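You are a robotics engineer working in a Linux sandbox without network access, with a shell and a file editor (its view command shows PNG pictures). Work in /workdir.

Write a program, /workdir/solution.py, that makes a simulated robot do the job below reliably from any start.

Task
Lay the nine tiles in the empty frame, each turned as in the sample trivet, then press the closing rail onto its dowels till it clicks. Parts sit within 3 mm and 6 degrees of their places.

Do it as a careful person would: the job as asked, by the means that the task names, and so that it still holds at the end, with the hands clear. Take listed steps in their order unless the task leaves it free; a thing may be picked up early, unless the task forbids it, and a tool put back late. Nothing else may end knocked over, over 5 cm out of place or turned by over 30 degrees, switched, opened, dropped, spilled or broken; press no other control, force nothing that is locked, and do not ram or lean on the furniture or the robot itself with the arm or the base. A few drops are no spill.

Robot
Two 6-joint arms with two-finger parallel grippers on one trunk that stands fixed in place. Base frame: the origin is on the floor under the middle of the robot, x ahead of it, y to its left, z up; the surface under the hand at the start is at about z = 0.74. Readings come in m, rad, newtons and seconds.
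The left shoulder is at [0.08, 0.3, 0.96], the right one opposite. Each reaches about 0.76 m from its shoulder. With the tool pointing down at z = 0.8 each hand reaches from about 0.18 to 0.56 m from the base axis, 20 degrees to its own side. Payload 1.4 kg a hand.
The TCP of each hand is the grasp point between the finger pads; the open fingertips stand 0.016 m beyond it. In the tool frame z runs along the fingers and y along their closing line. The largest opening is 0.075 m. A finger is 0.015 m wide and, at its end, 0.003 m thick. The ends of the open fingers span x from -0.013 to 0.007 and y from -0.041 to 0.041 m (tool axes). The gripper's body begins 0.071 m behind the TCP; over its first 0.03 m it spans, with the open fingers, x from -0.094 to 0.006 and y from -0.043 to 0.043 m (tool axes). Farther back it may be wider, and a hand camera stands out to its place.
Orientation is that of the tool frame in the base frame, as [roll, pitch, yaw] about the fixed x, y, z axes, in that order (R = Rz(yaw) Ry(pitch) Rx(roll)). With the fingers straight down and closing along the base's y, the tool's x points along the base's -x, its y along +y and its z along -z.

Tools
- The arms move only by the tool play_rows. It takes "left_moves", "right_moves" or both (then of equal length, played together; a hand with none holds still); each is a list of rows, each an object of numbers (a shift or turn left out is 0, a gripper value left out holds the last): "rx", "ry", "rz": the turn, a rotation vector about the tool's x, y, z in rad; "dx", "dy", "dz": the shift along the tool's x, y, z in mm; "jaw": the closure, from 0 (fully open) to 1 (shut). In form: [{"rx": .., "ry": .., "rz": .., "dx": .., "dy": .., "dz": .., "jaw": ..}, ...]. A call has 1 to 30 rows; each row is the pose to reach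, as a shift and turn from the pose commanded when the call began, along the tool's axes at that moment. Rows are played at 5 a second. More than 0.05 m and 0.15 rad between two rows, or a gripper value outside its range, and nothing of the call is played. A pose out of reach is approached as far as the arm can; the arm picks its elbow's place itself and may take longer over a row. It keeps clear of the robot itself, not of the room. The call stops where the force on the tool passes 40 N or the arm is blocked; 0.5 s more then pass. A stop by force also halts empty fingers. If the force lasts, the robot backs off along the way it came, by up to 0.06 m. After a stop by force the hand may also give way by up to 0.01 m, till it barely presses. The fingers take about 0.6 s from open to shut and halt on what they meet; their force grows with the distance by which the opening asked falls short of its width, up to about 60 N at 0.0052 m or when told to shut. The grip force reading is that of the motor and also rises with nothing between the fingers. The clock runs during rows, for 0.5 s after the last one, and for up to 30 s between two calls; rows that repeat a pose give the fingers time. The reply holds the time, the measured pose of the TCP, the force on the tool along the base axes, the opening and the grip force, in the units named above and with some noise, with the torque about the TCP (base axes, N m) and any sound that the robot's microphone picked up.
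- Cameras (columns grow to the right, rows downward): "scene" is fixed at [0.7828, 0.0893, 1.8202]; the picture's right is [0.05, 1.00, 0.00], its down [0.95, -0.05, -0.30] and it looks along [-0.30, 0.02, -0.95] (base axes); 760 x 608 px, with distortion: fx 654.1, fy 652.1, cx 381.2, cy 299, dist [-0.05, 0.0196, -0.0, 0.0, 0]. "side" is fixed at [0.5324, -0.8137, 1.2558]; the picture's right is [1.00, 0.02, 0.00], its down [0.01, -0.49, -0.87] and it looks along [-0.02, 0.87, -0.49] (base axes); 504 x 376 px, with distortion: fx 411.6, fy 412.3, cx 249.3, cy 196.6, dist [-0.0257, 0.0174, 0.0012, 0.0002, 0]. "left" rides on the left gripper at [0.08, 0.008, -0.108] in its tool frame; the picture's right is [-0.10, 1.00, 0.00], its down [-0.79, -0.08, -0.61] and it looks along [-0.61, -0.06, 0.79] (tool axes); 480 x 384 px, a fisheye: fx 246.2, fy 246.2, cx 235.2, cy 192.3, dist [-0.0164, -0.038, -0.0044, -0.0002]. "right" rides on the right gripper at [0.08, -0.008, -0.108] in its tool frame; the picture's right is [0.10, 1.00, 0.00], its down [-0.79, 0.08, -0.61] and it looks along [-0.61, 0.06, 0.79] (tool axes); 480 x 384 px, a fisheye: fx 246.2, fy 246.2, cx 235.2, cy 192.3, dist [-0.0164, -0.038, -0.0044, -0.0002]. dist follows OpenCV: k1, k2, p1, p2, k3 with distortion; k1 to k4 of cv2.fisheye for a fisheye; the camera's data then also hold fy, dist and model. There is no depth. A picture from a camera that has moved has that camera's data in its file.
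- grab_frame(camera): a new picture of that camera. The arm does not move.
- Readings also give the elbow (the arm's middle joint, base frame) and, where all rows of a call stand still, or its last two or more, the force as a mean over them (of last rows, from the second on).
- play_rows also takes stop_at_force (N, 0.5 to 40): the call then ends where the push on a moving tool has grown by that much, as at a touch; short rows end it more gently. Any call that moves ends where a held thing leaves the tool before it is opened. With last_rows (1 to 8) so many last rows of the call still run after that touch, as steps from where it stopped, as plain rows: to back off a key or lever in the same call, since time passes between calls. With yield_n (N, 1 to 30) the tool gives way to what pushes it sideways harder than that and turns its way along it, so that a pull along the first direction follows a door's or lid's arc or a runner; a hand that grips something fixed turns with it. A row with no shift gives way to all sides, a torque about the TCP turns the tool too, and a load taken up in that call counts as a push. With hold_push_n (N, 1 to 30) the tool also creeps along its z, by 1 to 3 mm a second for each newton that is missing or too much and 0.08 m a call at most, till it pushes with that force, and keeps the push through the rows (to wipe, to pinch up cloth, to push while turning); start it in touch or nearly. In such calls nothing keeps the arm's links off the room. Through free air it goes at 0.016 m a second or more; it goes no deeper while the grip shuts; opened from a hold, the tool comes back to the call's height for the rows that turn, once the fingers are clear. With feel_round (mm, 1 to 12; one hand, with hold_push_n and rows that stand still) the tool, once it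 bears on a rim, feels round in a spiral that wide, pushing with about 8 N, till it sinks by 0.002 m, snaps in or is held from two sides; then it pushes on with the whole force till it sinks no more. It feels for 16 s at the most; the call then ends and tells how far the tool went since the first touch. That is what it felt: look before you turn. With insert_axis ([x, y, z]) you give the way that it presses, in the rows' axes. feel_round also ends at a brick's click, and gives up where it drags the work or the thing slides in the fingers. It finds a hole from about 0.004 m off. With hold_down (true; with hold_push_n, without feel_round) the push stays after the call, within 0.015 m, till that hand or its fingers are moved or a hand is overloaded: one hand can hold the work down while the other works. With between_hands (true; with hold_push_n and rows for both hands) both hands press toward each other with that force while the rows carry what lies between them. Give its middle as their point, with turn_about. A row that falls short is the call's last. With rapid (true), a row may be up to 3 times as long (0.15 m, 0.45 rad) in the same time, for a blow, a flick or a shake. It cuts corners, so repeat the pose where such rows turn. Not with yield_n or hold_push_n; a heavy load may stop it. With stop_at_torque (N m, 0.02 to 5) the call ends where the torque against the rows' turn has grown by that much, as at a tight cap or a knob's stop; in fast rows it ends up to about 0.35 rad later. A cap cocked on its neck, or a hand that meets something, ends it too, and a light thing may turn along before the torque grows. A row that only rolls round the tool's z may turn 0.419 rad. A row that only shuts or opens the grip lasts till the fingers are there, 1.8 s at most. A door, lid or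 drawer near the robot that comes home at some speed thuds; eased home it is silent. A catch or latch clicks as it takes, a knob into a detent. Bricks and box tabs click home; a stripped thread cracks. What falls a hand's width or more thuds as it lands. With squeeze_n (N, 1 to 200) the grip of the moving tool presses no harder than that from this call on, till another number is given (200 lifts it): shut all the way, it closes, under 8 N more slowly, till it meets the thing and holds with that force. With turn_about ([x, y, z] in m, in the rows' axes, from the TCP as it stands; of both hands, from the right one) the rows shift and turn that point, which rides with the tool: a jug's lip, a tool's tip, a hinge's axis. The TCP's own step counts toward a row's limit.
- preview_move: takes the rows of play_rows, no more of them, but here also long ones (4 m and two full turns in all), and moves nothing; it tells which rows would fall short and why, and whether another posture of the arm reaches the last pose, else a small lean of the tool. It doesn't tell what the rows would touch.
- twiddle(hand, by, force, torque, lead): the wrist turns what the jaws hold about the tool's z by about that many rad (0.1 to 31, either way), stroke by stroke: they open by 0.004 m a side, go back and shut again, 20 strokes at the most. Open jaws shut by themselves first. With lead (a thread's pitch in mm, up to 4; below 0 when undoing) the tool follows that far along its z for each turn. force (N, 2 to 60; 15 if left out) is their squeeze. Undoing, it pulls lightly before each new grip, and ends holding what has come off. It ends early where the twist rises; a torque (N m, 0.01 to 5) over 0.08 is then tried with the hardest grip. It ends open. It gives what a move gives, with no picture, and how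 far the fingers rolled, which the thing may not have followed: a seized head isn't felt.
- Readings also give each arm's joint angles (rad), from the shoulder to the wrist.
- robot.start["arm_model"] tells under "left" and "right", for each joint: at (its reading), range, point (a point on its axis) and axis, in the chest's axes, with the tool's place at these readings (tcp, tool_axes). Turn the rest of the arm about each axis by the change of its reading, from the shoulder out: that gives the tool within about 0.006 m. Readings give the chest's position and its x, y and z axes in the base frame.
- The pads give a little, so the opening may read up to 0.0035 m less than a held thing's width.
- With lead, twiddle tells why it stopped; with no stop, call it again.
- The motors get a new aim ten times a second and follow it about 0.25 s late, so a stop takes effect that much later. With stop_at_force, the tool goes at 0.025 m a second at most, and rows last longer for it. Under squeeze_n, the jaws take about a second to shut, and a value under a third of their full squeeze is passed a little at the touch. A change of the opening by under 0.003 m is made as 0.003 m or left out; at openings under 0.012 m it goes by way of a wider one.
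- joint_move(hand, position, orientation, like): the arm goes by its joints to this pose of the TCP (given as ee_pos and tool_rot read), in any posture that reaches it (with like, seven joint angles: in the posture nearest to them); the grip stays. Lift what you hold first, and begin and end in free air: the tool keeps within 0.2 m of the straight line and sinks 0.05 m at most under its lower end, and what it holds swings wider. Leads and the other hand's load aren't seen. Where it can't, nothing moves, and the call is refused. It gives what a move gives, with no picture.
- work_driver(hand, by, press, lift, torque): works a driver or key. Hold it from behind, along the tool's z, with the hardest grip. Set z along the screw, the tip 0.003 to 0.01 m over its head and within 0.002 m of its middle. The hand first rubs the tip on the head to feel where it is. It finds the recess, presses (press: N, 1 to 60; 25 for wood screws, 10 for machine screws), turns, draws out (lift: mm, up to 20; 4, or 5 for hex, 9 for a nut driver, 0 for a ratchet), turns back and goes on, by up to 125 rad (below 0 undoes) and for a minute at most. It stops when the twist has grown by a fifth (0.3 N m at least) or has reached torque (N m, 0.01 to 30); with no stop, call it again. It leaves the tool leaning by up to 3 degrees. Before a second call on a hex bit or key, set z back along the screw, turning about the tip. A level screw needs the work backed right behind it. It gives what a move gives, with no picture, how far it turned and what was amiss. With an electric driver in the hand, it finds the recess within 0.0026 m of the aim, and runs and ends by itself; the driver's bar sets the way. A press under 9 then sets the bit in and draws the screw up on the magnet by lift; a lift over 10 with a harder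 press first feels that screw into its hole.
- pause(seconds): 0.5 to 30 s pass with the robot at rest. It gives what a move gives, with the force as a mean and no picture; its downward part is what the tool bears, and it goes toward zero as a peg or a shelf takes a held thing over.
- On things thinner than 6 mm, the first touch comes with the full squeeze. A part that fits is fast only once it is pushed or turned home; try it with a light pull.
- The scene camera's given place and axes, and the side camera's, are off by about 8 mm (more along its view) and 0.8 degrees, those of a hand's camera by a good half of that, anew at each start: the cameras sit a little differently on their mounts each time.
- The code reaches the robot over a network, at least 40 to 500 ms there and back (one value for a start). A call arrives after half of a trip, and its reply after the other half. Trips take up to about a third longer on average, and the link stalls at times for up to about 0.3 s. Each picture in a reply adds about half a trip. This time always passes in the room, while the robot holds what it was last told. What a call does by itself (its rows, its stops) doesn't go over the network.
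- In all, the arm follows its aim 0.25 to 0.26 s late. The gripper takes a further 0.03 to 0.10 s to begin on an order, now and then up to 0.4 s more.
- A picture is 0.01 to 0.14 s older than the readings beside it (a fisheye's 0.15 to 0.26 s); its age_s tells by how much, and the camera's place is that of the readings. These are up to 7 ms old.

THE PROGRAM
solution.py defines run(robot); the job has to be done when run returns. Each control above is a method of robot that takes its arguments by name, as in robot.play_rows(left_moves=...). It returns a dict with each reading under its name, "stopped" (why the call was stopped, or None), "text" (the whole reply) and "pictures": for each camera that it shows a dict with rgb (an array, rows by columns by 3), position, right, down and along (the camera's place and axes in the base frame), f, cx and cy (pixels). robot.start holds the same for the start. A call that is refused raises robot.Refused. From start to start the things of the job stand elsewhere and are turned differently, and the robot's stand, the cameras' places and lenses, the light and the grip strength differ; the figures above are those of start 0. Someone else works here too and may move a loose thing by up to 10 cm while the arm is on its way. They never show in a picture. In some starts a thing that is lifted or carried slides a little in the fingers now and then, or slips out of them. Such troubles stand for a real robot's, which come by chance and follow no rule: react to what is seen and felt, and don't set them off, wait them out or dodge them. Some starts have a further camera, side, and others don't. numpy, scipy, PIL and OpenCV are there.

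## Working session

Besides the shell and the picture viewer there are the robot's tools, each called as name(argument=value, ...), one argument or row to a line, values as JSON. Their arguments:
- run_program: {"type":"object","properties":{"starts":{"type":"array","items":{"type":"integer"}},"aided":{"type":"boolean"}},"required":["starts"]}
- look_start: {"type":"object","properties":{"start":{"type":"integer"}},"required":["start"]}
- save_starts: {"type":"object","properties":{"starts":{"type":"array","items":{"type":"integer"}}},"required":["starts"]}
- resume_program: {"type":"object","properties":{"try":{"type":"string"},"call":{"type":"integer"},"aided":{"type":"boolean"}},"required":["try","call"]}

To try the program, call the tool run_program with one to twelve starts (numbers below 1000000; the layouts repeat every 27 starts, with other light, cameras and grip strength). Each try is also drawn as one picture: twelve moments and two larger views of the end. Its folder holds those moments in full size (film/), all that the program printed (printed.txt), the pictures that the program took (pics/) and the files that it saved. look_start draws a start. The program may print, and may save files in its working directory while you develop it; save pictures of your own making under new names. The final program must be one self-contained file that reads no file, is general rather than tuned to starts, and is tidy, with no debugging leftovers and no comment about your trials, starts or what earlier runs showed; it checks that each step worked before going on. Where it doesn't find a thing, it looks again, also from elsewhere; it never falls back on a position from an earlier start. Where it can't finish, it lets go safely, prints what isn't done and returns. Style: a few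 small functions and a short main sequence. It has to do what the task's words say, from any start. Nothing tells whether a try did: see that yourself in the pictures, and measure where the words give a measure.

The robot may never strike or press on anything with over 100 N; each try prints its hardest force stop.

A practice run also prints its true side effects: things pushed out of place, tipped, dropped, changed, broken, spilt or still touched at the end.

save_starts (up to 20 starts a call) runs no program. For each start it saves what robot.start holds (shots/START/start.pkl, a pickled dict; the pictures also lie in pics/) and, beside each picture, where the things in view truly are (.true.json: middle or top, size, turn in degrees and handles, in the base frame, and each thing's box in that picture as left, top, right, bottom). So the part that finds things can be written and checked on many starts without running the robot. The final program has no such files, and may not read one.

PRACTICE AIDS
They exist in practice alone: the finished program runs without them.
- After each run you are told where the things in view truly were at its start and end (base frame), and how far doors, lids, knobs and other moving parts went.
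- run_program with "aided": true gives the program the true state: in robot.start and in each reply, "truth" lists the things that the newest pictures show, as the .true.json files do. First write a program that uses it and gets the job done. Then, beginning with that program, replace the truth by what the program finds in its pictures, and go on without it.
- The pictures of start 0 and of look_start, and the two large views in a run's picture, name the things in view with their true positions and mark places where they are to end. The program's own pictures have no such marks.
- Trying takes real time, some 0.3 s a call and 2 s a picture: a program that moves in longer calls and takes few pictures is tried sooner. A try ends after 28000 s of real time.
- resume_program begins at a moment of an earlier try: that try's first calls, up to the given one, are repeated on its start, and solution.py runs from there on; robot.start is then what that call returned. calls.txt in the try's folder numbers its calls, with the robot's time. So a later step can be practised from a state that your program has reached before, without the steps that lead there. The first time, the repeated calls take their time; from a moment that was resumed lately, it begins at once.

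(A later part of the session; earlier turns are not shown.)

```bash
cd /workdir; cat src/f_plan.py
```

```text
# ---------------------------------------------------------------- planning

LEANS = DEG * np.array([20, 10, 30, 0, 38, -10])
LIFT = 45 * MM
SECTIONS = MM * np.array([(15.7, -6, 2.5), (2.6, -18, 4), (-11.3, -27, 6.4), (-35.7, -43, 16), (-55, -94, 24)])
BULK = MM * np.array([(88, 8, -119, 20), (88, -8, -119, 20), (-44, 0, -100, 48), (-44, 0, -150, 45), (-44, 0, -210, 55)])
KEEP_OUT = MM * np.array([(x, side * y, z, radius) for side in (1, -1) for x, y, z, radius in
                          ((0, 40, 15, 57), (0, 40, -70, 60), (-61, 27, -40, 76), (70, 0, -119, 79))])
ROBOT_STAND = Thing(Shape('stand', [((-150, -450, 0), (145, 450, 70), BLACK, BLACK)]), shift(z=TABLE))


@dataclass
class Step:
    """One thing to do, and the skill that does it. The grip is the tool's pose in the axes of the thing."""
    skill: callable
    arm: Arm
    thing: Thing
    grip: np.ndarray
    goal: np.ndarray = None
    cell: tuple = None
    rested: bool = False


def hand_balls(gap):
    """The hand's outline as balls (x, y, z, radius) in the tool's axes."""
    z, front, thick = np.r_[SECTIONS[:1], between(SECTIONS, 3)].T
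    one = np.vstack([np.c_[x + 0 * z, y + 0 * z, z] for x in (front, 6 * MM) for y in (0, thick)])
    return np.r_[np.pad(np.vstack(fingers(one, gap)), ((0, 0), (0, 1))), BULK]


def room(balls, pose, things):
    """The least distance between the balls, placed at pose, and the things."""
    least = 1.0
    for thing in things:
        points = apply(inv(thing.pose) @ pose, balls[:, :3])
        for low, high, _, _ in thing.shape.boxes:
            outside = np.maximum(low - points, points - high)
            least = min(least, (norm(np.maximum(outside, 0)) + np.minimum(outside.max(1), 0) - balls[:, 3]).min())
    return least


def obstacles(table, pose, but):
    """What is in the way at this place. Within the frame, its floor does not count."""
    frame = Thing(WALLS, table.frame.pose) if table.in_frame(pose) else table.frame
    return [frame, *(thing for thing in table.things(but) if thing is not table.frame)]


def hand_room(table, pose, gap, but=None):
    over_table = (apply(pose, BULK[:, :3])[:, 2] - BULK[:, 3]).min() - TABLE
    return min(over_table - 8 * MM, room(hand_balls(gap), pose, obstacles(table, pose, but)),
               room(hand_balls(gap), pose, [table.easel]) - 10 * MM)


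def tips_at(x, depth, lean, roll=0.0):
    """The tool's pose with the fingertips at x and their lowest corner at a depth below zero."""
    return shift(x, 0, 5 * MM * abs(np.sin(lean)) - depth) @ pointing(lean, roll) @ shift(z=-TIP)


def width_of(shape):
    return 2 * shape.boxes[0][1][1]


def grips(shape):
    """The ways to hold a thing, the best first."""
    if shape is RAIL:
        return [turn(z=side * np.pi) @ tips_at(x * MM, depth * MM, lean) for lean in np.sort(LEANS[:-1])
                for x, depth in ((0, 5.5), (-35, 6), (35, 6), (-65, 6), (0, 3.2)) for side in range(2)]
    return [turn(z=side * QUARTER) @ tips_at(-13 * MM, 7 * MM, lean) for lean in LEANS for side in range(4)]


def pusher(lean):
    """The grip in which the front edges of the fingers touch a tile's near face."""
    tool = tips_at(0, 5.5 * MM, lean)
    edge = apply(tool, FINGER[3::-1])
    return shift(-25 * MM - max(edge[0, 0], np.interp(0, edge[:, 2], edge[:, 0]))) @ tool


def launch_of(cell):
    """Where a tile is lowered: outer ones a finger's room from the wall, middle ones half way into their gap."""
    return shift(ROW_STOPS[cell[0]] - (5 if cell[1] else 28) * MM, cell[1] * 42.5 * MM, THICK)


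def reaching(table, arms, choices, *poses):
    """The first arm and grip that serve at all these poses in the frame, with room to rise."""
    for grip, arm in itertools.product(choices, sorted(arms, key=lambda arm: arm.distance(table.frame.pose))):
        tools = [table.frame.pose @ pose @ grip for pose in poses]
        if arm.reaches(*tools, above(tools[-1], LIFT)):
            return arm, grip
    raise Failed('no arm reaches a place in the frame')


def holds_at(table, arms, thing, pose):
    """The (arm, grip number) pairs that can take or leave the thing at this pose, and what each costs."""
    costs = {}
    for number, grip in enumerate(grips(thing.shape)):
        tool = pose @ grip
        near = [arm for arm in arms if 0.15 < arm.distance(tool) < 0.68]
        space = hand_room(table, tool, width_of(thing.shape) + 10 * MM, thing) if near else 0
        for arm in near if space > 2 * MM else ():
            if arm.reaches(tool, above(tool, LIFT)):
                costs[arm, number] = 0.003 * number + 30 * max(0, 12 * MM - space) + table.grudge(arm, tool)
    return costs


def free_spots(table, thing):
    """Poses on the table with room round them, where a thing can be put down to be taken anew."""
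    spots, others = [], table.things(thing) + [ROBOT_STAND]
    reach = thing.shape.radius + (20 if thing.shape is RAIL else 30) * MM
    for target in ((0.32, 0), (0.36, -0.2), (0.36, 0.2)):
        grid = plane_grid(shift(*target, TABLE + 5 * MM), (0.12, 0.12), 0.02).reshape(-1, 3)
        for place in sorted(grid, key=lambda point: norm(point[:2] - target)):
            if room(np.array([[0, 0, 0, reach]]), shift(*place), others) > 0:
                spots.append(table.resting(thing.shape, shift(*place)))
                break
    return [spot @ turn(z=yaw + 1e-3) for spot in spots for yaw in np.arange(0, 2 * np.pi, QUARTER)]


def last_steps(table, arms, thing, cell):
    """The steps that put a tile in its cell or the rail on its dowels, with their costs, by (arm, grip number)."""
    if cell:
        goals = [launch_of(cell) @ turn(z=table.pattern[cell][1] * QUARTER + yaw)
                 for yaw in np.arange(0, 2 * np.pi - 0.1, thing.shape.period)]
    else:
        goals = [RAIL_SEAT, RAIL_SEAT @ turn(z=np.pi)]
    steps = {}
    for (number, grip), goal, arm in itertools.product(enumerate(grips(thing.shape)), goals, arms):
        tool = table.frame.pose @ goal @ grip
        suits = (goal @ grip)[1, 1] > 0.9 if cell else tilt_of(tool) > 155 * DEG and abs(grip[0, 3]) < 0.02
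        if suits and arm.reaches(tool, above(tool, LIFT), shift(8 * MM) @ tool):
            steps[arm, number] = 0.0, Step(lay_tile if cell else set_rail, arm, thing, grip, goal, cell)
    return steps


def relay_steps(table, thing, spots, onward=None):
    """The steps that leave the thing at a spot from which one of the onward steps can be made."""
    steps = {}
    for spot, holds in spots:
        costs = [0] if onward is None else [onward[hold][0] + holds[hold] for hold in holds.keys() & onward.keys()]
        for (arm, number), cost in holds.items() if costs else ():
            cost += 1 + min(costs) + 0.5 * apart(spot, table.frame.pose)
            if cost < steps.get((arm, number), [np.inf])[0]:
                steps[arm, number] = cost, Step(put_down, arm, thing, grips(thing.shape)[number], spot)
    return steps


def first_steps(table, arms, things, cell, aside=False):
    """The (cost, step) pairs that start one of these things on its way to a cell, to the dowels or aside."""
    starts = [(thing, holds_at(table, arms, thing, thing.pose)) for thing in things]
    ahead, spots = None if aside else last_steps(table, arms, things[0], cell), None
    for _ in range(4 * any(holds for _, holds in starts)):
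        options = [(ahead[hold][0] + holds[hold] + apart(thing.pose, table.frame.pose), replace(ahead[hold][1], thing=thing))
                   for thing, holds in starts for hold in holds if hold in (ahead or ())]
        if options:
            return options
        spots = spots or [(spot, holds_at(table, arms, things[0], spot)) for spot in free_spots(table, things[0])]
        ahead = relay_steps(table, things[0], spots, ahead)
    return []


def drag_steps(table, arms, thing):
    """The (cost, step) pairs that slide a thing, under closed fingertips, to where it is easier to take."""
    def awkward(pose):
        return (max(0, min(arm.distance(pose) for arm in arms) - 0.53) + max(0, 0.3 - pose[0, 3])
                + 0.1 * table.in_frame(pose, thing.shape.radius))

    outline = np.pad(thing.shape.points[thing.shape.points[:, 2] < 0] * [1, 1, 0.3], ((0, 0), (0, 1)))
    slides = []
    for angle, length in itertools.product(np.arange(0, 360, 20) * DEG, (0.03, 0.06, 0.09, 0.13)):
        way = length * np.array([np.cos(angle), np.sin(angle)])
        space = min(room(outline, shift(*part * way) @ thing.pose, [table.easel, *obstacles(table, thing.pose, thing)])
                    for part in np.arange(length, 0.005, -0.015) / length)
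        end = shift(*way) @ thing.pose
        slides.append((awkward(end) + 0.2 * length + 8 * max(0, 12 * MM - space), end))
    options = []
    for arm, lean, roll in itertools.product(arms, DEG * np.array([25, 0, 40, 50, 56]), (QUARTER, -QUARTER)):
        point = apply(inv(thing.pose), arm.base) * [1, 1, 0]
        inset = thing.shape.boxes[0][1] * (0.7, 0, 0) if thing.shape is RAIL else 12 * MM
        grip = shift(*np.clip(point, -inset, inset)) @ turn(z=arm.bearing(thing.pose) - yaw_of(thing.pose)) @ tips_at(0, 0, lean, roll)
        start = thing.pose @ grip
        if hand_room(table, start, 0, thing) > 3 * MM and arm.reaches(start, above(start, 30 * MM)):
            for cost, end in sorted(slides, key=lambda slide: slide[0])[:12]:
                if hand_room(table, end @ grip, 0, thing) > 3 * MM and arm.reaches(end @ grip):
                    options.append((cost + 0.02 * lean + table.grudge(arm, start), Step(drag, arm, thing, grip, end)))
                    break
    return options


def closing_step(table, arms):
    if not table.rail:
        return None
    place = shift(*RAIL_SEAT[:3, 3])
    arm, grip = reaching(table, arms, [tips_at(0, 0, lean) for lean in DEG * np.array([0, 8, 16, 24])], place)
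    return Step(press_rail, arm, table.frame, place @ grip)


def mending_step(table, arms):
    """A push for a laid tile that is short of its cell, or the spreading of a row that has no room for its middle."""
    if table.strays():
        return None
    for cell in filter(table.is_short, table.foremost()):
        tile = table.laid[cell].moved(table.frame.pose)
        x, y = table.laid[cell].pose[:2, 3]
        arm, grip = reaching(table, arms, map(pusher, LEANS[[2, 0, 4, 1]]),
                             shift(x - 10 * MM, y, THICK), shift(ROW_STOPS[cell[0]], y, THICK))
        return Step(push_home, arm, tile, grip, cell=cell)
    for row in ROW_STOPS:
        if table.is_narrow(row):
            place = shift(ROW_STOPS[row], 0, THICK)
            arm, grip = reaching(table, arms, [tips_at(4 * MM, 6 * MM, lean) for lean in LEANS], place)
            return Step(spread_row, arm, table.frame, place @ grip, cell=(row, 0))
    return None


def moving_step(table, arms):
    """The best step that clears the frame of a stray thing, or else brings on a tile, or at last the rail."""
    strays = table.strays() if table.open_cells() else []
    needs = [(cell, [thing for thing in table.loose if thing.shape is (table.pattern[cell][0] if cell else RAIL)])
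             for cell in table.open_cells() or [None]]
    needs = [(None, strays[:1])] if strays else [(cell, things) for cell, things in needs if things]
    options = [option for cell, things in needs for option in first_steps(table, arms, things, cell, bool(strays))]
    options = options or [option for _, things in needs for thing in things for option in drag_steps(table, arms, thing)]
    return min(options, key=lambda option: option[0], default=(0, None))[1]
```

```bash
cd /workdir; cat src/g_skills.py
```

```text
# ---------------------------------------------------------------- looking with a hand

ROUGH = np.array([1.5 * MM, 1.5 * MM, 1.6 * MM, 2 * DEG, 2 * DEG, 1.5 * DEG])
FINE = np.array([0.7 * MM, 0.7 * MM, 1.3 * MM, 1.2 * DEG, 1.2 * DEG, 0.6 * DEG])
LENGTHWISE = np.array([0.7 * MM, 1.5 * MM, 1.4 * MM, 2 * DEG, 2 * DEG, 1.2 * DEG])
OVER_DOWELS = np.array([0.7 * MM, 0.7 * MM, 1.5 * MM, 0.7 * DEG, 1.5 * DEG, 0.35 * DEG])
IN_GRIP = np.array([0.01, 0.01, 0.005, 0.1, 0.1, 0.05])
AT_KNOWN_DEPTH = np.array([0.005, 0.002, 1e-5, 1e-4, 0.05, 0.03])


def anchor(arm, view, known, seen):
    """Puts the arm's and the view's pose right, so that what was seen lies at its known pose."""
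    error = known @ inv(seen)
    view.pose = error @ view.pose
    arm.correct(error @ arm.pose)


def see_frame(table, arm, view, besides=()):
    """Finds the frame in a hand's view and takes the hand's pose from it."""
    for half, swing in ((15 * MM, 3 * DEG), (0.12, 25 * DEG)):
        seen = locate(view, table.frame, besides, table.laid_things(), half, swing)
        if seen is not None:
            break
    else:
        raise Failed('the frame does not show')
    if apart(seen, table.frame.pose) > 0.05 or abs(wrap(yaw_of(seen) - yaw_of(table.frame.pose))) > 9 * DEG:
        table.frame.pose = level(seen, TABLE + FLOOR)
    anchor(arm, view, table.frame.pose, seen)


def see_loose(table, arm, thing):
    """Finds a loose thing with the hand's camera and takes the hand's pose from it, if it lies as the map says."""
    view = arm.view()
    seen = locate(view, thing, table.things(thing), half=25 * MM, swing=8 * DEG)
    if seen is None:
        table.loose.remove(thing)
        table.misses.append(thing.pose)
        table.find_loose(view)
        raise Failed(f'the {thing.shape.name} does not lie where it was')
    miss = difference(thing.pose, seen)
    if abs(miss[2]) < 14 * MM and norm(miss[3:5]) < 6 * DEG and norm(miss[:2]) < 0.02 and abs(miss[5]) < 5 * DEG:
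        anchor(arm, view, thing.pose, seen)
    else:
        thing.pose = seen


def see_held(table, step, view):
    """Measures how the thing sits in the fingers, and leaves it out of the view."""
    held = Thing(step.thing.shape, step.arm.pose @ inv(step.grip))
    seen = locate(view, held, table.things(step.thing), half=12 * MM, swing=0,
                  slack=AT_KNOWN_DEPTH if step.rested else IN_GRIP)
    if seen is None:
        raise Failed(f'the {held.shape.name} does not show in the fingers')
    step.grip = inv(seen) @ step.arm.pose
    view.hide_thing(Thing(held.shape, seen))


def look_while_holding(table, step):
    """The held thing's pose in the frame's axes, from a new picture."""
    view = step.arm.view()
    see_held(table, step, view)
    see_frame(table, step.arm, view)
    return inv(table.frame.pose) @ step.arm.pose @ inv(step.grip)


def view_of_frame(table, arm):
    view = arm.view()
    see_frame(table, arm, view)
    return view


def highest_corner(shape, pose, goal):
    """How far the highest corner of a thing's top is above its goal."""
    low, high = shape.boxes[0][:2]
    return apply(inv(goal) @ pose, list(itertools.product((low[0], high[0]), (low[1], high[1]), [0])))[:, 2].max()


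def off_seat(pose):
    """How high a rail, posed in the frame's axes, stands over its seat; endless if it is not over the dowels."""
    ends = apply(inv(RAIL_SEAT) @ pose, [(DOWEL, 0, 0), (-DOWEL, 0, 0)])
    return ends[:, 2].max() if norm(np.abs(ends[:, :2]) - (DOWEL, 0)).max() < 3.5 * MM else np.inf


def take_in(table, view, thing, cells):
    """Measures a thing on the frame. It counts as put in if it is on its dowels, or lies flat in one of the cells."""
    others = table.things(thing)
    for half, swing in ((14 * MM, 6 * DEG), (40 * MM, 25 * DEG)):
        seen = locate(view, thing, others, half=half, swing=swing)
        if seen is not None:
            break
    else:
        return False
    thing.pose, flat = seen, table.resting(thing.shape, seen)
    if thing.shape is RAIL:
        cells = [None] if off_seat(inv(table.frame.pose) @ seen) < 7 * MM else []
    elif highest_corner(thing.shape, seen, flat) < 4.5 * MM:
        thing.pose = fit(view, Thing(thing.shape, flat), others, slack=FLAT, scales=(1.4, 1, 1))[0]
        cells = [cell for cell in cells if table.suits(thing, cell)]
    else:
        cells = []
    if cells:
        table.adopt(thing, cells[0])
    return bool(cells)


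def see_laid(table, arm, *cells):
    """Measures the tiles of these cells. One that does not lie in its cell counts as loose again."""
    view = view_of_frame(table, arm)
    for cell in cells:
        tile = table.laid.pop(cell).moved(table.frame.pose)
        table.loose.append(tile)
        if not take_in(table, view, tile, [cell]):
            raise Failed(f'the {tile.shape.name} does not lie in its cell')
    return view


def see_rail(table, arm):
    """How high the rail stands over its seat. If it is not on its dowels, it counts as loose again."""
    view, rail = view_of_frame(table, arm), table.rail.moved(table.frame.pose)
    table.rail = None
    table.loose.append(rail)
    if not take_in(table, view, rail, []):
        raise Failed('the rail is not on its dowels')
    return off_seat(table.rail.pose)


def inspect(table, arms):
    """Looks closely at the foremost tiles and at all that strays on the frame."""
    choices = [tips_at(-0.13, -0.06, lean) for lean in DEG * np.array([5, 15, -5, 25])]
    arm, grip = reaching(table, arms, choices, np.eye(4))
    arm.set_gap(OPENING)
    approach(arm, table.frame.pose @ grip)
    try:
        view = see_laid(table, arm, *table.foremost())
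        for thing in table.strays():
            take_in(table, view, thing, table.open_cells())
    finally:
        park(arm)


# ---------------------------------------------------------------- moving things

def approach(arm, goal):
    arm.move(above(arm.pose, max(0, 0.86 - arm.pose[2, 3])), above(goal, max(0, 0.84 - goal[2, 3])), goal)


def park(arm):
    pose = shift(0.23, 0.44 * np.sign(arm.base[1]), 0.97) @ pointing(0)
    if not arm.is_at(pose, 20 * ROUGH):
        approach(arm, pose)


def pick(table, step):
    arm, thing = step.arm, step.thing
    width = width_of(thing.shape)
    gaps = width + MM * np.array([24, 18, 14, 10])
    gap = next((g for g in gaps if hand_room(table, thing.pose @ step.grip, g, thing) > 6 * MM), gaps[-1])
    arm.set_gap(OPENING)
    approach(arm, above(thing.pose @ step.grip, LIFT))
    see_loose(table, arm, thing)
    arm.move(above(thing.pose @ step.grip, 15 * MM))
    see_loose(table, arm, thing)
    arm.set_gap(gap)
    arm.settle(above(thing.pose @ step.grip, 13 * MM), ROUGH)
    arm.settle(thing.pose @ step.grip, ROUGH * [1, 1, 0.7, 1, 1, 1])
    if not arm.is_at(thing.pose @ step.grip, 2 * ROUGH):
        raise Failed(f'the fingers did not get down beside the {thing.shape.name}')
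    arm.set_gap(0, squeeze_n=30)
    if not width - 4.5 * MM < arm.gap < width + 2 * MM:
        raise Failed(f'the fingers did not close on the {thing.shape.name}')
    arm.load = step
    arm.move(above(arm.pose, LIFT))
    see_held(table, step, arm.view())


def release(table, step):
    step.thing.pose = table.resting(step.thing.shape, step.arm.pose @ inv(step.grip))
    step.arm.load = None
    step.arm.set_gap(width_of(step.thing.shape) + 8 * MM)
    step.arm.move(above(step.arm.pose, LIFT))


def put_down(table, step):
    """Carries a thing to a spot on the table."""
    if not step.arm.load:
        pick(table, step)
    step.arm.move(above(step.goal @ step.grip, LIFT))
    step.arm.move(above(step.goal @ step.grip, -3 * MM), free=False)
    release(table, step)


def drag(table, step):
    """Presses lightly on a thing's top with closed fingertips and slides it along."""
    arm, thing = step.arm, step.thing
    arm.set_gap(0, squeeze_n=10)
    approach(arm, above(thing.pose @ step.grip, 30 * MM))
    see_loose(table, arm, thing)
    arm.move(above(thing.pose @ step.grip, 10 * MM))
    see_loose(table, arm, thing)
    arm.settle(above(thing.pose @ step.grip, 5 * MM), 1.5 * ROUGH)
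    press = shift(*apply(turn(z=arm.bearing(thing.pose)), (-8 * MM, 0, -18 * MM)))
    start, end = (press @ pose @ step.grip for pose in (thing.pose, step.goal))
    arm.move(start, *(shift(*part * (end - start)[:3, 3]) @ start for part in (1 / 3, 2 / 3, 1)), free=False)
    arm.move(above(arm.pose, LIFT))
    thing.pose = step.goal


def hover(table, step, height, tolerance):
    """Brings the held thing exactly over its goal in the frame."""
    for _ in range(6):
        look_while_holding(table, step)
        goal = above(table.frame.pose @ step.goal, height) @ step.grip
        if step.arm.is_at(goal, 1.3 * tolerance):
            return
        step.arm.settle(goal, tolerance)


def lower_into(table, step, clearance, depth, enough, tolerance):
    """Lowers the held thing from its clearance to a depth over its goal, and tries anew where it lands on a rim."""
    arm = step.arm
    arm.move(above(table.frame.pose @ step.goal @ step.grip, LIFT - FLOOR))
    for _ in range(8):
        hover(table, step, clearance, tolerance)
        goal = above(table.frame.pose @ step.goal, depth) @ step.grip
        arm.move(goal)
        for _ in range(3):
            if arm.pose[2, 3] > goal[2, 3] + 1.2 * MM:
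                arm.nudge(goal, tolerance)
        if highest_corner(step.thing.shape, look_while_holding(table, step), step.goal) < enough:
            return
        arm.move(above(goal, clearance - depth + 2 * MM))
    raise Failed(f'the {step.thing.shape.name} does not go in')


def lay_tile(table, step):
    pick(table, step)
    lower_into(table, step, 14 * MM, 0.4 * MM, 4 * MM, ROUGH if step.cell[1] else FINE)
    if step.cell[1]:
        step.goal = shift(ROW_STOPS[step.cell[0]] + 0.5 * MM - step.goal[0, 3]) @ step.goal
        step.arm.settle(table.frame.pose @ step.goal @ step.grip, LENGTHWISE)
        hover(table, step, 0, LENGTHWISE)
    release(table, step)
    table.adopt(step.thing, step.cell)
    see_laid(table, step.arm, step.cell)


def push_home(table, step):
    """Pushes a laid tile with two fingertips toward the back wall, till it is in line with its row."""
    arm, stop = step.arm, ROW_STOPS[step.cell[0]]

    def tile_at():
        return table.laid[step.cell].pose[:3, 3]

    def behind(x):
        return table.frame.pose @ shift(x, tile_at()[1], THICK) @ step.grip

    def pushed_to():
        return (inv(table.frame.pose) @ arm.pose @ inv(step.grip))[0, 3]

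    arm.set_gap(24 * MM)
    approach(arm, above(behind(tile_at()[0] - 9 * MM), 18 * MM))
    see_laid(table, arm, step.cell)
    arm.settle(above(behind(tile_at()[0] - 7 * MM), 10 * MM), ROUGH)
    arm.settle(behind(tile_at()[0] - 6 * MM), ROUGH)
    slack = 0.0
    table.pushes.append(step.cell)
    for number in range(8):
        x = tile_at()[0]
        if table.shortfall(step.cell) < (0.6 if number else 0) * MM:
            break
        if x < stop - 10 * MM:
            arm.move(behind(stop - 5 * MM + slack))
        else:
            arm.nudge(behind(stop + slack), LENGTHWISE)
        tile_at()[0] = max(x, pushed_to() - slack)
        see_laid(table, arm, step.cell)
        if tile_at()[0] > x + 1.5 * MM or pushed_to() - tile_at()[0] > slack:
            slack = pushed_to() - tile_at()[0]
    arm.move(shift(-8 * MM, 0, 4 * MM) @ arm.pose, shift(-10 * MM, 0, LIFT) @ arm.pose)
    see_laid(table, arm, step.cell)


def spread_row(table, step):
    """Opens the fingers between a row's outer tiles, which sets both against the walls."""
    arm, cells = step.arm, [(step.cell[0], 1), (step.cell[0], -1)]
    arm.set_gap(14 * MM)
    approach(arm, above(table.frame.pose @ step.grip, 20 * MM))
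    see_laid(table, arm, *cells)
    arm.settle(above(table.frame.pose @ step.grip, 11 * MM), ROUGH)
    arm.settle(table.frame.pose @ step.grip, ROUGH * [1.5, 0.7, 0.8, 1, 1, 1])
    for gap in (36 * MM, 43 * MM, 49 * MM, 30 * MM):
        arm.set_gap(gap)
    arm.move(above(arm.pose, LIFT))
    for cell in cells:
        table.laid[cell].pose[1, 3] = cell[1] * PITCH
    see_laid(table, arm, *cells)


def rest_on_tiles(table, step):
    """Rests the held rail on the tiles, which levels it in the fingers and tells how deep they hold it."""
    arm, rest = step.arm, shift(18 * MM, 0, THICK) @ step.goal
    arm.move(above(table.frame.pose @ rest @ step.grip, 12 * MM))
    look_while_holding(table, step)
    arm.move(above(table.frame.pose @ rest @ step.grip, -4 * MM), free=False)
    seen = look_while_holding(table, step)
    step.grip, step.rested = inv(table.frame.pose @ level(seen, rest[2, 3])) @ arm.pose, True
    arm.move(above(table.frame.pose @ rest @ step.grip, 8 * MM))


def set_rail(table, step):
    """Dabs the rail down over the dowels till both holes take them."""
    arm = step.arm
    pick(table, step)
    outward = np.array([np.cos(arm.bearing(table.frame.pose @ step.goal)), np.sin(arm.bearing(table.frame.pose @ step.goal))])
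    seat = step.goal
    for number in range(16):
        if number % 4 == 0:
            step.rested = False
            rest_on_tiles(table, step)
        step.goal = inv(table.frame.pose) @ shift(*-0.8 * MM * outward) @ table.frame.pose @ seat
        hover(table, step, 15 * MM, OVER_DOWELS)
        goal = above(table.frame.pose @ step.goal, 3.5 * MM) @ step.grip
        arm.move(goal, free=False)
        if off_seat(look_while_holding(table, step)) < 8 * MM:
            release(table, step)
            step.thing.pose = above(table.frame.pose @ seat, 2 * MM)
            table.adopt(step.thing, None)
            return
        arm.move(above(goal, 14 * MM))
    raise Failed('the rail does not go onto its dowels')


def press_rail(table, step):
    """Presses on the rail with open fingers, harder each time, till it clicks."""
    arm = step.arm
    arm.set_gap(60 * MM)
    approach(arm, above(table.frame.pose @ step.grip, 35 * MM))
    see_rail(table, arm)
    for force in (21, 26, 30):
        arm.settle(above(table.frame.pose @ step.grip, 10 * MM), ROUGH)
        start = arm.joints
        arm.play([arm.aim] * 28, hold_push_n=force)
        table.clicked |= any(sound in arm.reading['text'] for sound in ('snap', 'click'))
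        arm.jump(start)
        arm.move(above(table.frame.pose @ step.grip, 35 * MM))
        if see_rail(table, arm) < 3 * MM and table.clicked:
            table.closed = True
            return
    raise Failed('the rail does not click home')
```

```bash
cd /workdir; cat src/h_main.py src/z_dev.py build.sh sub.py lib.py u1.py; ls runs | tail -30
```

```text
# ---------------------------------------------------------------- the job

LOOKOUTS = [(0.34, 0.3, 0), (0.3, 0.3, 60 * DEG), (0.28, 0.2, -60 * DEG), (0.36, 0.08, -10 * DEG)]


def scene_view(robot):
    picture = robot.grab_frame(camera='scene')['pictures']['scene']
    return View(picture, camera_pose(picture))


def views(robot, arms):
    """Views of the table: from the fixed camera and then, for as long as more are wanted, from the hands too."""
    for arm in arms:
        park(arm)
    yield scene_view(robot)
    for arm in arms:
        side = np.sign(arm.base[1])
        for x, y, heading in LOOKOUTS:
            pose = shift(x, side * y, 0.92) @ turn(z=side * heading) @ pointing(0)
            if arm.reaches(pose):
                approach(arm, pose)
                yield scene_view(robot)
                yield arm.view()
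        park(arm)


def calibrate(table, arm):
    """Measures how the camera sits on the hand, and lets the arm learn its errors from views of the frame."""
    toward, good_views = arm.bearing(table.frame.pose), 0
    arm.set_gap(OPENING)
    for number, (heading, lean, back) in enumerate(((-0.5, 0.45, 0.12), (-1.4, 0.2, 0.14), (0, 0.4, 0.18), (-1, 0.5, 0.1))):
        pose = level(table.frame.pose, 0.85) @ turn(z=toward) @ shift(-back) @ turn(z=heading * toward) @ pointing(lean)
        for _ in range(8):
            if not arm.reaches(pose):
                pose = shift(-0.02 * np.cos(toward), -0.02 * np.sin(toward)) @ pose
        with suppress(Failed):
            approach(arm, pose)
            arm.measure_mount()
            if arm.contrast > 0.6 or number > 1:
                view_of_frame(table, arm)
                good_views += 1
        if good_views == 2:
            break
    park(arm)
    if not good_views:
        raise Failed(f'the {arm.name} camera does not see the frame')


def get_ready(robot, table, arms):
    for arm in arms:
        arm.jump(arm.joints)
    if not any(table.find_frame(view) and table.find_sample(view) for view in views(robot, arms)):
        raise Failed('the frame or the sample does not show')
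    for arm in arms:
        park(arm)
    for arm in arms:
        calibrate(table, arm)


def next_step(robot, table, arms):
    """What is to do next. Before anything is fetched, the table is looked over anew."""
    step = None if table.disturbed else closing_step(table, arms) or mending_step(table, arms)
    for number, view in enumerate(() if step else views(robot, arms)):
        table.find_frame(view)
        table.find_loose(view, thorough=number > 0)
        if table.strays() or not table.open_cells() or table.disturbed and table.laid:
            inspect(table, arms)
        table.disturbed = False
        step = closing_step(table, arms) or mending_step(table, arms) or moving_step(table, arms)
        if step:
            break
    return step


def let_go(table, arm):
    """Sets down what the hand still holds, notes where a thing that it lost may lie, and takes the hand away."""
    step = arm.load
    if step:
        step.thing.pose = table.resting(step.thing.shape, arm.pose @ inv(step.grip))
        with suppress(Failed):
            arm.move(above(arm.pose, max(0, TABLE + 0.07 - arm.pose[2, 3])))
            if arm.gap > width_of(step.thing.shape) - 5 * MM:
                spots = sorted(free_spots(table, step.thing), key=lambda spot: apart(spot, arm.pose))
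                spots = [spot for spot in spots if arm.reaches(spot @ step.grip, above(spot @ step.grip, LIFT))]
                put_down(table, replace(step, goal=(spots or [step.thing.pose])[0]))
    arm.load = None
    with suppress(Failed):
        arm.set_gap(min(OPENING, arm.gap + 8 * MM))
        park(arm)
        arm.jump(arm.joints)


def do_next_step(robot, table, arms):
    """Does one step. After a mishap the hands are cleared, so that the next step can start afresh."""
    step = None
    try:
        step = next_step(robot, table, arms)
        if step is None:
            raise Failed('nothing that is needed is in sight and in reach')
        for arm in arms:
            if arm is not step.arm:
                park(arm)
        step.skill(table, step)
    except Failed as mishap:
        print(f'Trying again: {mishap}.')
        table.disturbed = True
        table.mishaps.append((step.arm, step.thing.pose @ step.grip) if step else (None, None))
        for arm in arms:
            let_go(table, arm)


def run(robot):
    arms, table = [Arm(robot, name) for name in ('right', 'left')], Table()
    try:
        get_ready(robot, table, arms)
        for _ in range(90):
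            if not table.clicked and len(table.mishaps) < 16:
                do_next_step(robot, table, arms)
    except Failed as reason:
        print(f'Stopping: {reason}.')
    for arm in arms:
        let_go(table, arm)
    if not table.closed:
        print(f'Not done: {len(CELLS) - len(table.laid)} of the tiles are not laid, and the rail is not seen to be home.')


# ================= development harness
import pickle,time,traceback,os
LOG=[];PICS=[];NOW=[0,0];TRUTH=[None];LIMIT=[1000]
np.set_printoptions(precision=1,suppress=True,linewidth=220)
def say(*a): print('%5.0f'%NOW[0],*a)
def six(T): return '[%.1f %.1f %.1f | %.1f %.1f %.1f]'%tuple(twist(T)/[MM,MM,MM,DEG,DEG,DEG])
def flat(T): return '(%.1f %.1f %.1f y%.1f t%.1f)'%(*T[:3,3]/MM,yaw_of(T)/DEG,tilt_of(T)/DEG)
class Spy:
    def __init__(s,r): s.r=r;s.start=r.start;s.Refused=r.Refused
    def __getattr__(s,n):
        def call(**k):
            r=getattr(s.r,n)(**k);NOW[1]+=1
            if 't' in r: NOW[0]=r['t']
            if 'truth' in r and n=='grab_frame': TRUTH[0]=r['truth'];LOG.append(('truth',NOW[1],r['truth']))
            for c in r.get('pictures',{}).values():
                c['n']=len(PICS);PICS.append({**c,'rgb':cv2.imencode('.png',c['rgb'])[1],'t':NOW[0],'call':NOW[1]})
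            if n!='grab_frame':
                extra=[l for l in r['text'].split('\n') if not l.startswith(("t:","left_","right_","chest")) and "joints allow" not in l]
                if extra: say('   TEXT',NOW[1],extra)
                LOG.append(('call',NOW[1],n,{a:b for a,b in r.items() if a not in('text','pictures','truth')}))
            return r
        return call
def pack(ts): return [(t.shape.name,t.pose.copy()) for t in ts]
def wrapf(name,before=None,after=None):
    f=globals()[name]
    def g(*a,**k):
        if before: before(*a,**k)
        r=f(*a,**k)
        if after: after(r,*a,**k)
        return r
    globals()[name]=g
AG=[0]
wrapf('fit',after=lambda r,*a,**k:AG.__setitem__(0,r[1]))
def _loc(r,view,thing,others=(),riders=(),half=15*MM,swing=6*DEG,slack=FREE,**k):
    LOG.append(('locate',view.picture['n'],view.pose.copy(),np.packbits(view.clear>0),pack([thing]),pack(others),pack(riders),half,swing,slack,r,AG[0],k))
    say('    p%d'%view.picture['n'],thing.shape.name,'ag %.2f'%AG[0],'NOT FOUND' if r is None else six(inv(thing.pose)@r))
wrapf('locate',after=_loc)
def _anchor(arm,view,known,seen): LOG.append(('anchor',arm.name,arm.joints.copy(),known@inv(seen)@arm.pose,NOW[0]))
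wrapf('anchor',before=_anchor)
def _step(s,robot,table,arms):
    say('MAP frame',flat(table.frame.pose),'missing',[table.missing(x) for x in TILES+[RAIL]],'call',NOW[1])
    LOG.append(('map',NOW[1],pickle.dumps((pack(table.things()),table.easel.pose,{c:(t.shape.name,t.pose) for c,t in table.laid.items()}))))
    if isinstance(s,Step): say('STEP',s.skill.__name__,s.arm.name,s.thing.shape.name,flat(s.thing.pose),'lean %.0f'%(180-tilt_of(s.grip)/DEG),'->',s.cell,flat(s.goal) if s.goal is not None else '')
wrapf('next_step',after=_step)
STATES={}
def _state(robot,table,arms):
    def name(x): return x.shape.name,x.pose.copy()
    STATES[NOW[1]]=pickle.dumps(([{k:v for k,v in a.__dict__.items() if k not in('robot','reading','load')} for a in arms],name(table.frame),table.easel.pose,{c:(s.name,k) for c,(s,k) in table.pattern.items()},[name(x) for x in table.loose],{c:name(x) for c,x in table.laid.items()},table.rail and name(table.rail)))
    say('STATE at call',NOW[1])
    if NOW[0]>1500: raise Failed('dev time limit')
wrapf('do_next_step',before=_state)
def restore(robot,blob):
    A,f,e,p,lo,la,r=pickle.loads(blob);SH={s.name:s for s in TILES+[RAIL,FRAME]};arms=[]
    for d in A:
        a=Arm.__new__(Arm);a.__dict__.update(d);a.robot=robot;a.load=None;arms.append(a)
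    T=lambda x:Thing(SH[x[0]],x[1])
    t=Table();t.frame=T(f);t.easel=Thing(EASEL,e);t.pattern={c:(SH[n],k) for c,(n,k) in p.items()};t.loose=[T(x) for x in lo];t.laid={c:T(x) for c,x in la.items()};t.rail=r and T(r)
    for a in arms: a.call('pause',seconds=0.5)
    return t,arms
wrapf('see_held',after=lambda r,table,step,view:say('   grip',flat(step.grip@shift(z=TIP)),'gap %.1f'%(step.arm.gap/MM),'F',step.arm.reading[step.arm.name+'_grip_force']))
wrapf('look_while_holding',after=lambda r,table,step:say('   held vs goal',(difference(r,step.goal)/[MM,MM,MM,DEG,DEG,DEG])))
wrapf('see_laid',after=lambda r,table,arm,*cells:say('   tile',*[flat(table.laid[c].pose) for c in cells],'tips',(inv(table.frame.pose)@arm.pose@shift(z=TIP))[:3,3]/MM))
wrapf('see_rail',after=lambda r,table,arm:say('   rail',flat(table.rail.pose),'off %.1f'%(r/MM)))
def ends(p): return (apply(inv(RAIL_SEAT)@p,[(DOWEL,0,0),(-DOWEL,0,0)])[::1 if (inv(RAIL_SEAT)@p)[0,0]>0 else -1]-[(DOWEL,0,0),(-DOWEL,0,0)]).ravel()/MM
wrapf('off_seat',after=lambda r,p:say('   SEAT',ends(p),'%.1f'%(r/MM)))
wrapf('find_mount',after=lambda r,p,n,g:say('mount',(r[0]-n)[:3,3]/MM,'%.2f'%r[1]))
wrapf('calibrate',after=lambda r,t,arm:say('bias',arm.bias[:3]/MM,arm.bias[3:]/DEG))
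_sg=Arm.set_gap
def _set_gap(a,g,**k):
    _sg(a,g,**k)
    if 33*MM<g<52*MM: say('   gap asked %.1f got %.1f F %.1f'%(g/MM,a.gap/MM,a.reading[a.name+'_grip_force']))
Arm.set_gap=_set_gap
_run=run
def run(robot):
    try: _run(Spy(robot))
    finally: print('\n'*3+' '*1500);pickle.dump((robot.start,LOG,PICS),open('log.pkl','wb'));pickle.dump(STATES,open('states.pkl','wb'))
#!/bin/bash
# build.sh out.py [extra files]: joins the parts
out=$1; shift; cat /workdir/src/[a-y]_*.py "$@" > $out
def sub(p,*pairs):
    p='/workdir/src/'+p;s=open(p).read()
    for a,b in pairs:
        assert s.count(a)==1,(p,a,s.count(a))
        s=s.replace(a,b)
    open(p,'w').write(s)
import pickle,glob,json,time,sys
for _f in sorted(glob.glob('/workdir/src/[a-y]_*.py')): exec(compile(open(_f).read(),_f,'exec'))
np.set_printoptions(precision=1,suppress=True,linewidth=200)
def overlay(view,things,z=2,col=(0,255,0)):
    im=cv2.resize(view.picture['rgb'],None,fx=z,fy=z,interpolation=cv2.INTER_CUBIC)
    m=cv2.resize(view.clear,None,fx=z,fy=z)<.5; im[m]=(im[m]*[1,.7,.7]).astype(np.uint8)
    for t in things:
        P=apply(t.pose,t.shape.points);ok=cast(view.pose[:3,3],P-view.pose[:3,3],things)[1]>.995
        for p in view.pixels(P[ok]): cv2.circle(im,tuple(np.clip((p+.5)*z*16-8,-1e5,1e5).astype(int)),10,col,-1,cv2.LINE_AA,4)
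    return im
def sheet(ims,n,name='v/a.png'):
    h=max(i.shape[0] for i in ims);w=max(i.shape[1] for i in ims)
    ims=[np.pad(i,((0,h-i.shape[0]),(0,w-i.shape[1]),(0,0))) for i in ims];ims+=[ims[0]*0]*(-len(ims)%n)
    cv2.imwrite(name,np.vstack([np.hstack(ims[i:i+n]) for i in range(0,len(ims),n)])[:,:,::-1])
def truth_of(s):
    T={}
    for f in sorted(glob.glob(f'shots/{s}/pics/*.true.json')):
        for t in json.load(open(f))['things']: T[(t['name'],tuple(t['centre']))]=t
    return list(T.values())
exec(open('lib.py').read())
def load(r):
    st,LOG,PICS=pickle.load(open(f'runs/{r}/log.pkl','rb'))
    for p in PICS: p['rgb']=cv2.imdecode(p['rgb'],1)
    return st,LOG,PICS
SH={s.name:s for s in TILES+[RAIL,FRAME]}
def un(l): return [Thing(SH[n],p) for n,p in l]
def view_of(e,PICS):
    v=View(PICS[e[1]],e[2].copy());v.clear=np.unpackbits(e[3])[:v.clear.size].reshape(v.clear.shape).astype(np.float32);return v
def six(T): return '[%.1f %.1f %.1f | %.1f %.1f %.1f]'%tuple(twist(T)/[MM,MM,MM,DEG,DEG,DEG])
def flat(T): return '(%.1f %.1f %.1f y%.1f t%.1f)'%(*T[:3,3]/MM,yaw_of(T)/DEG,tilt_of(T)/DEG)
014_start2
015_start0
015_start1
015_start14
015_start19
015_start2
015_start21
015_start5
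015_start9
016_start1
016_start13
016_start14
016_start19
016_start2
016_start21
016_start3
016_start5
016_start6
017_start27
017_start31
017_start34
017_start35
017_start36
017_start37
017_start38
017_start39
017_start41
017_start42
017_start43
017_start48
```

```bash
cd /workdir; grep -n -B14 "does not reach" runs/017_start27/printed.txt | head -80; echo; grep -n -B10 "does not reach" runs/017_start48/printed.txt | head -50
```

```text
54-  170     p26 frame ag 0.90 [-3.9 -3.6 -1.3 | 0.0 0.2 -0.2]
55-  170     p26 blue tile ag 0.94 [1.4 0.3 -0.9 | -0.1 -0.7 -0.4]
56-  170    tile (50.9 42.0 11.0 y-0.1 t0.0) tips [-125.9    2.3   61.3]
57-  177 MAP frame (485.2 36.4 750.0 y-0.8 t0.0) missing [0, 0, 0, 0] call 78
58-  177 STEP put_down left blue tile (353.5 -46.4 751.0 y179.9 t0.0) lean 20 -> None (360.0 200.0 751.0 y-179.9 t0.0)
59-  186     p27 blue tile ag 0.91 [-1.2 0.9 0.2 | 0.0 -0.0 0.1]
60-  188     p28 blue tile ag 0.86 [-1.4 -1.8 0.1 | 0.0 0.0 0.2]
61-  196     p29 blue tile ag 0.88 [0.1 -0.2 0.6 | 0.1 -0.7 -0.0]
62-  196    grip (12.8 0.2 -6.0 y-179.4 t159.3) gap 49.2 F 29.0
63-  205 STATE at call 92
64-  211 MAP frame (485.1 36.4 750.0 y-0.8 t0.0) missing [0, 0, 0, 0] call 94
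65-  211 STEP lay_tile left blue tile (358.4 200.4 751.0 y-179.6 t0.0) lean 20 -> (1, -1) (46.0 -42.5 11.0 y-90.0 t0.0)
66-  222     p31 blue tile ag 0.90 [3.2 4.7 -2.9 | 0.2 0.4 -0.5]
67-  224     p32 blue tile ag 0.91 [1.0 0.8 0.1 | 0.3 0.2 -0.0]
68:Trying again: the left arm does not reach a place.
--
113-  334     p45 blue tile ag 0.95 [0.1 0.1 -0.2 | -0.2 -0.3 -0.2]
114-  334     p45 blue tile ag 0.99 [0.7 1.3 -0.8 | 0.5 0.1 0.4]
115-  334    tile (50.5 51.0 11.0 y0.1 t0.0) (50.5 -51.3 11.0 y-90.3 t0.0) tips [53.1  0.9 51. ]
116-  334 STATE at call 154
117-  343 MAP frame (485.9 37.4 750.0 y-0.3 t0.0) missing [0, 0, 0, 0] call 157
118-  343 STEP put_down right yellow tile (402.0 -276.2 751.0 y95.4 t0.0) lean 20 -> None (320.0 0.0 751.0 y-179.9 t0.0)
119-  353     p47 yellow tile ag 0.96 [-4.9 -5.3 -1.9 | 0.5 0.6 -0.4]
120-  355     p48 yellow tile ag 0.92 [-0.7 -0.1 -0.1 | -0.4 -0.2 0.1]
121-  361     p49 yellow tile ag 0.77 [0.3 1.5 1.4 | -0.2 -0.2 -0.0]
122-  361    grip (-0.4 11.5 -6.6 y-91.4 t160.2) gap 49.3 F 26.2
123-  372 STATE at call 169
124-  379 MAP frame (485.8 37.3 750.0 y-0.4 t0.0) missing [0, 0, 0, 0] call 171
125-  379 STEP lay_tile left yellow tile (319.6 0.2 751.0 y180.0 t0.0) lean 20 -> (1, 0) (23.0 0.0 11.0 y-90.0 t0.0)
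126-  391     p51 yellow tile ag 0.89 [3.0 10.4 0.7 | 1.0 0.3 -1.3]
127:Trying again: the left arm does not reach a place.
128-  401 STATE at call 178
129-  411     p53 frame ag 0.93 [-2.8 8.7 -1.9 | 0.5 0.8 0.8]
130-  411     p53 blue tile ag 0.92 [-0.1 -0.2 0.0 | 0.0 -0.4 -0.5]
131-  411     p53 blue tile ag 0.89 [-0.2 -0.1 0.2 | 0.7 0.1 0.6]
132-  411    tile (50.5 50.8 11.0 y-0.3 t0.0) (50.8 -51.1 11.0 y-90.0 t0.0) tips [-128.1   -6.3   61.1]
133-  418 MAP frame (485.8 37.3 750.0 y-0.4 t0.0) missing [0, 0, 0, 0] call 182
134-  418 STEP lay_tile left yellow tile (319.6 0.2 751.0 y180.0 t0.0) lean 30 -> (1, 0) (23.0 0.0 11.0 y-90.0 t0.0)
135-  424     p54 yellow tile ag 0.92 [-0.5 7.4 1.4 | 1.2 -0.3 -0.9]
136:Trying again: the left arm does not reach a place.
137-  435 STATE at call 188
138-  444     p56 frame ag 0.93 [-2.5 8.6 -3.0 | 0.8 1.0 0.6]
139-  444     p56 blue tile ag 0.91 [2.8 0.4 -1.7 | -0.3 -0.8 -0.6]
140-  444     p56 blue tile ag 0.94 [0.1 -0.6 0.3 | 0.7 0.3 0.3]
141-  444    tile (50.6 50.8 11.0 y-0.3 t0.0) (50.8 -51.3 11.0 y-90.1 t0.0) tips [-127.7   -6.3   61.9]
142-  451 MAP frame (485.7 37.3 750.0 y-0.5 t0.0) missing [0, 0, 0, 0] call 192
143-  451 STEP lay_tile left yellow tile (319.6 0.2 751.0 y180.0 t0.0) lean 38 -> (1, 0) (23.0 0.0 11.0 y-90.0 t0.0)
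144-  458     p57 yellow tile ag 0.94 [-0.4 7.2 2.1 | 0.9 -0.5 -1.0]
145:Trying again: the left arm does not reach a place.
146-  468 STATE at call 198
147-  478     p59 frame ag 0.91 [-2.4 8.6 -2.9 | 1.2 0.8 0.5]
148-  478     p59 blue tile ag 0.90 [-0.4 0.0 0.1 | -0.4 -0.5 -0.5]
149-  478     p59 blue tile ag 0.90 [-0.1 0.3 -0.1 | 0.6 -0.2 0.3]
150-  478    tile (50.4 50.9 11.0 y-0.2 t0.0) (50.9 -51.1 11.0 y-89.9 t0.0) tips [-130.6   -6.3   62.3]
151-  485 MAP frame (485.6 37.4 750.0 y-0.3 t0.0) missing [0, 0, 0, 0] call 202
152-  485 STEP lay_tile left yellow tile (319.6 0.2 751.0 y180.0 t0.0) lean 20 -> (1, 0) (23.0 0.0 11.0 y-90.0 t0.0)
153-  492     p60 yellow tile ag 0.92 [-0.2 5.9 0.5 | 0.6 -0.5 -0.8]
154:Trying again: the left arm does not reach a place.
155-  500 STATE at call 207
156-  510     p62 frame ag 0.92 [-2.0 7.8 -1.6 | 0.7 0.5 0.9]
157-  510     p62 blue tile ag 0.89 [-0.4 -0.0 0.1 | -0.5 -0.5 -0.4]
158-  510     p62 blue tile ag 0.94 [0.1 0.1 -0.2 | 0.7 0.1 0.2]
159-  510    tile (50.4 50.9 11.0 y-0.2 t0.0) (50.8 -51.1 11.0 y-90.0 t0.0) tips [-128.5   -6.4   61. ]
160-  517 MAP frame (485.7 37.2 750.0 y-0.6 t0.0) missing [0, 0, 0, 0] call 211
161-  517 STEP lay_tile left yellow tile (319.6 0.2 751.0 y180.0 t0.0) lean 10 -> (1, 0) (23.0 0.0 11.0 y-90.0 t0.0)
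162-  524     p63 yellow tile ag 0.94 [-0.1 5.5 -0.2 | 0.6 -0.3 -1.1]
163:Trying again: the left arm does not reach a place.
164-  534 STATE at call 217
165-  543     p65 frame ag 0.90 [-1.6 7.8 -0.6 | 0.6 0.6 1.0]
166-  543     p65 blue tile ag 0.90 [0.5 0.1 -0.5 | -0.6 -0.5 -0.5]
167-  543     p65 blue tile ag 0.92 [-0.2 -0.4 0.3 | 0.2 -0.2 -0.2]
168-  543    tile (50.1 50.9 11.0 y-0.0 t0.0) (50.8 -50.9 11.0 y-90.1 t0.0) tips [-130.4   -3.8   60.8]
169-  550 MAP frame (485.7 37.2 750.0 y-0.5 t0.0) missing [0, 0, 0, 0] call 221
170-  550 STEP lay_tile left yellow tile (319.6 0.2 751.0 y180.0 t0.0) lean 10 -> (1, 0) (23.0 0.0 11.0 y-90.0 t0.0)
171-  557     p66 yellow tile ag 0.91 [-0.4 4.3 -0.6 | 0.4 -0.4 -1.0]
172:Trying again: the left arm does not reach a place.
--
181-  595     p69 blue tile ag 0.93 [0.6 0.3 -0.3 | -0.2 -0.3 0.3]
182-  595     p69 blue tile ag 0.97 [0.8 0.6 -0.9 | 0.5 0.1 0.3]
183-  595    tile (50.4 51.0 11.0 y0.2 t0.0) (50.5 -51.2 11.0 y-90.2 t0.0) tips [52.3 -2.  31.2]

37-   83 STATE at call 42
38-   91 MAP frame (481.8 53.6 750.0 y0.5 t0.0) missing [0, 0, 0, 0] call 45
39-   91 STEP put_down right blue tile (532.5 -279.9 751.0 y129.6 t0.0) lean 20 -> None (320.0 0.0 751.0 y-89.9 t0.0)
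40-  104     p19 blue tile ag 0.95 [-6.8 7.6 -2.6 | 0.5 0.7 0.6]
41-  106     p20 blue tile ag 0.89 [-2.0 1.4 0.3 | 0.2 0.0 -0.3]
42-  113     p21 blue tile ag 0.84 [0.7 -0.5 1.2 | -0.1 -0.4 -0.1]
43-  113    grip (12.2 0.5 -6.6 y179.5 t159.6) gap 49.3 F 29.2
44-  126 STATE at call 60
45-  133 MAP frame (481.8 53.6 750.0 y0.5 t0.0) missing [0, 0, 0, 0] call 62
46-  133 STEP lay_tile left blue tile (326.1 -12.6 751.0 y-89.8 t0.0) lean 38 -> (1, 1) (46.0 42.5 11.0 y0.0 t0.0)
47:Trying again: the left arm does not reach a place.
48-  140 STATE at call 66
49-  150     p24 frame ag 0.97 [-2.5 -1.4 -2.3 | -0.2 0.2 -0.2]
50-  150     p24 blue tile ag 0.94 [0.6 1.3 -0.9 | 0.3 -0.1 0.2]
51-  150    tile (49.8 -44.9 11.0 y-89.7 t0.0) tips [-123.5   -2.3   65.1]
52-  156 MAP frame (481.7 53.6 750.0 y0.5 t0.0) missing [0, 0, 0, 0] call 70
53-  156 STEP lay_tile left blue tile (326.1 -12.6 751.0 y-89.7 t0.0) lean 38 -> (1, 1) (46.0 42.5 11.0 y0.0 t0.0)
54:Trying again: the left arm does not reach a place.
--
63-  186    tile (49.8 -44.7 11.0 y-89.8 t0.0) tips [ 11.1 -47.1  28.3]
64-  191     p28 frame ag 0.98 [1.5 1.7 0.5 | -0.0 -0.1 0.2]
65-  191     p28 blue tile ag 0.94 [-0.1 1.2 -0.3 | 0.0 -0.7 -0.6]
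66-  191    tile (50.9 -44.5 11.0 y-90.0 t0.0) tips [ 18.7 -47.7   8.9]
67-  194     p29 frame ag 0.93 [-1.1 -2.5 1.3 | -0.2 0.1 -0.3]
68-  194     p29 blue tile ag 0.92 [0.5 0.5 -0.5 | 0.4 -0.0 -0.1]
69-  194    tile (50.7 -45.0 11.0 y-90.1 t0.0) tips [ 10.8 -43.6  50.4]
70-  194 STATE at call 88
71-  202 MAP frame (482.0 53.7 750.0 y0.6 t0.0) missing [0, 0, 0, 0] call 91
72-  202 STEP lay_tile left blue tile (326.1 -12.6 751.0 y-89.8 t0.0) lean 38 -> (1, 1) (46.0 42.5 11.0 y0.0 t0.0)
73:Trying again: the left arm does not reach a place.
74-  208 STATE at call 94
75-  218     p32 frame ag 0.96 [-0.6 1.0 -3.3 | -0.0 0.0 0.1]
76-  218     p32 blue tile ag 0.92 [0.2 0.4 -0.2 | 0.4 -0.0 0.1]
77-  218    tile (50.9 -45.0 11.0 y-90.1 t0.0) tips [-127.8   -1.8   62.8]
78-  224 MAP frame (482.0 53.7 750.0 y0.6 t0.0) missing [0, 0, 0, 0] call 98
79-  224 STEP lay_tile left blue tile (326.1 -12.6 751.0 y-89.7 t0.0) lean 38 -> (1, 1) (46.0 42.5 11.0 y0.0 t0.0)
80:Trying again: the left arm does not reach a place.
81-  226 STATE at call 100
82-  236     p34 frame ag 0.97 [0.0 -0.0 -0.3 | 0.0 0.0 -0.1]
83-  236     p34 blue tile ag 0.89 [0.1 -0.1 0.1 | 0.0 -0.6 -0.3]
84-  236    tile (50.9 -45.1 11.0 y-90.0 t0.0) tips [-128.9    0.4   61.9]
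85-  242 MAP frame (482.0 53.7 750.0 y0.6 t0.0) missing [0, 0, 0, 0] call 104
86-  242 STEP lay_tile left blue tile (326.1 -12.6 751.0 y-89.8 t0.0) lean 38 -> (1, 1) (46.0 42.5 11.0 y0.0 t0.0)
87:Trying again: the left arm does not reach a place.
88-  244 STATE at call 106
89-  253     p36 frame ag 0.95 [-0.3 -0.5 0.2 | -0.0 -0.0 -0.0]
90-  253     p36 blue tile ag 0.92 [-0.1 -0.7 0.3 | 0.3 0.2 0.3]
91-  253    tile (50.9 -45.0 11.0 y-89.8 t0.0) tips [-128.5   -1.    60.8]
92-  260 MAP frame (482.0 53.7 750.0 y0.6 t0.0) missing [0, 0, 0, 0] call 110
93-  260 STEP lay_tile left blue tile (326.1 -12.6 751.0 y-89.8 t0.0) lean 38 -> (1, 1) (46.0 42.5 11.0 y0.0 t0.0)
```

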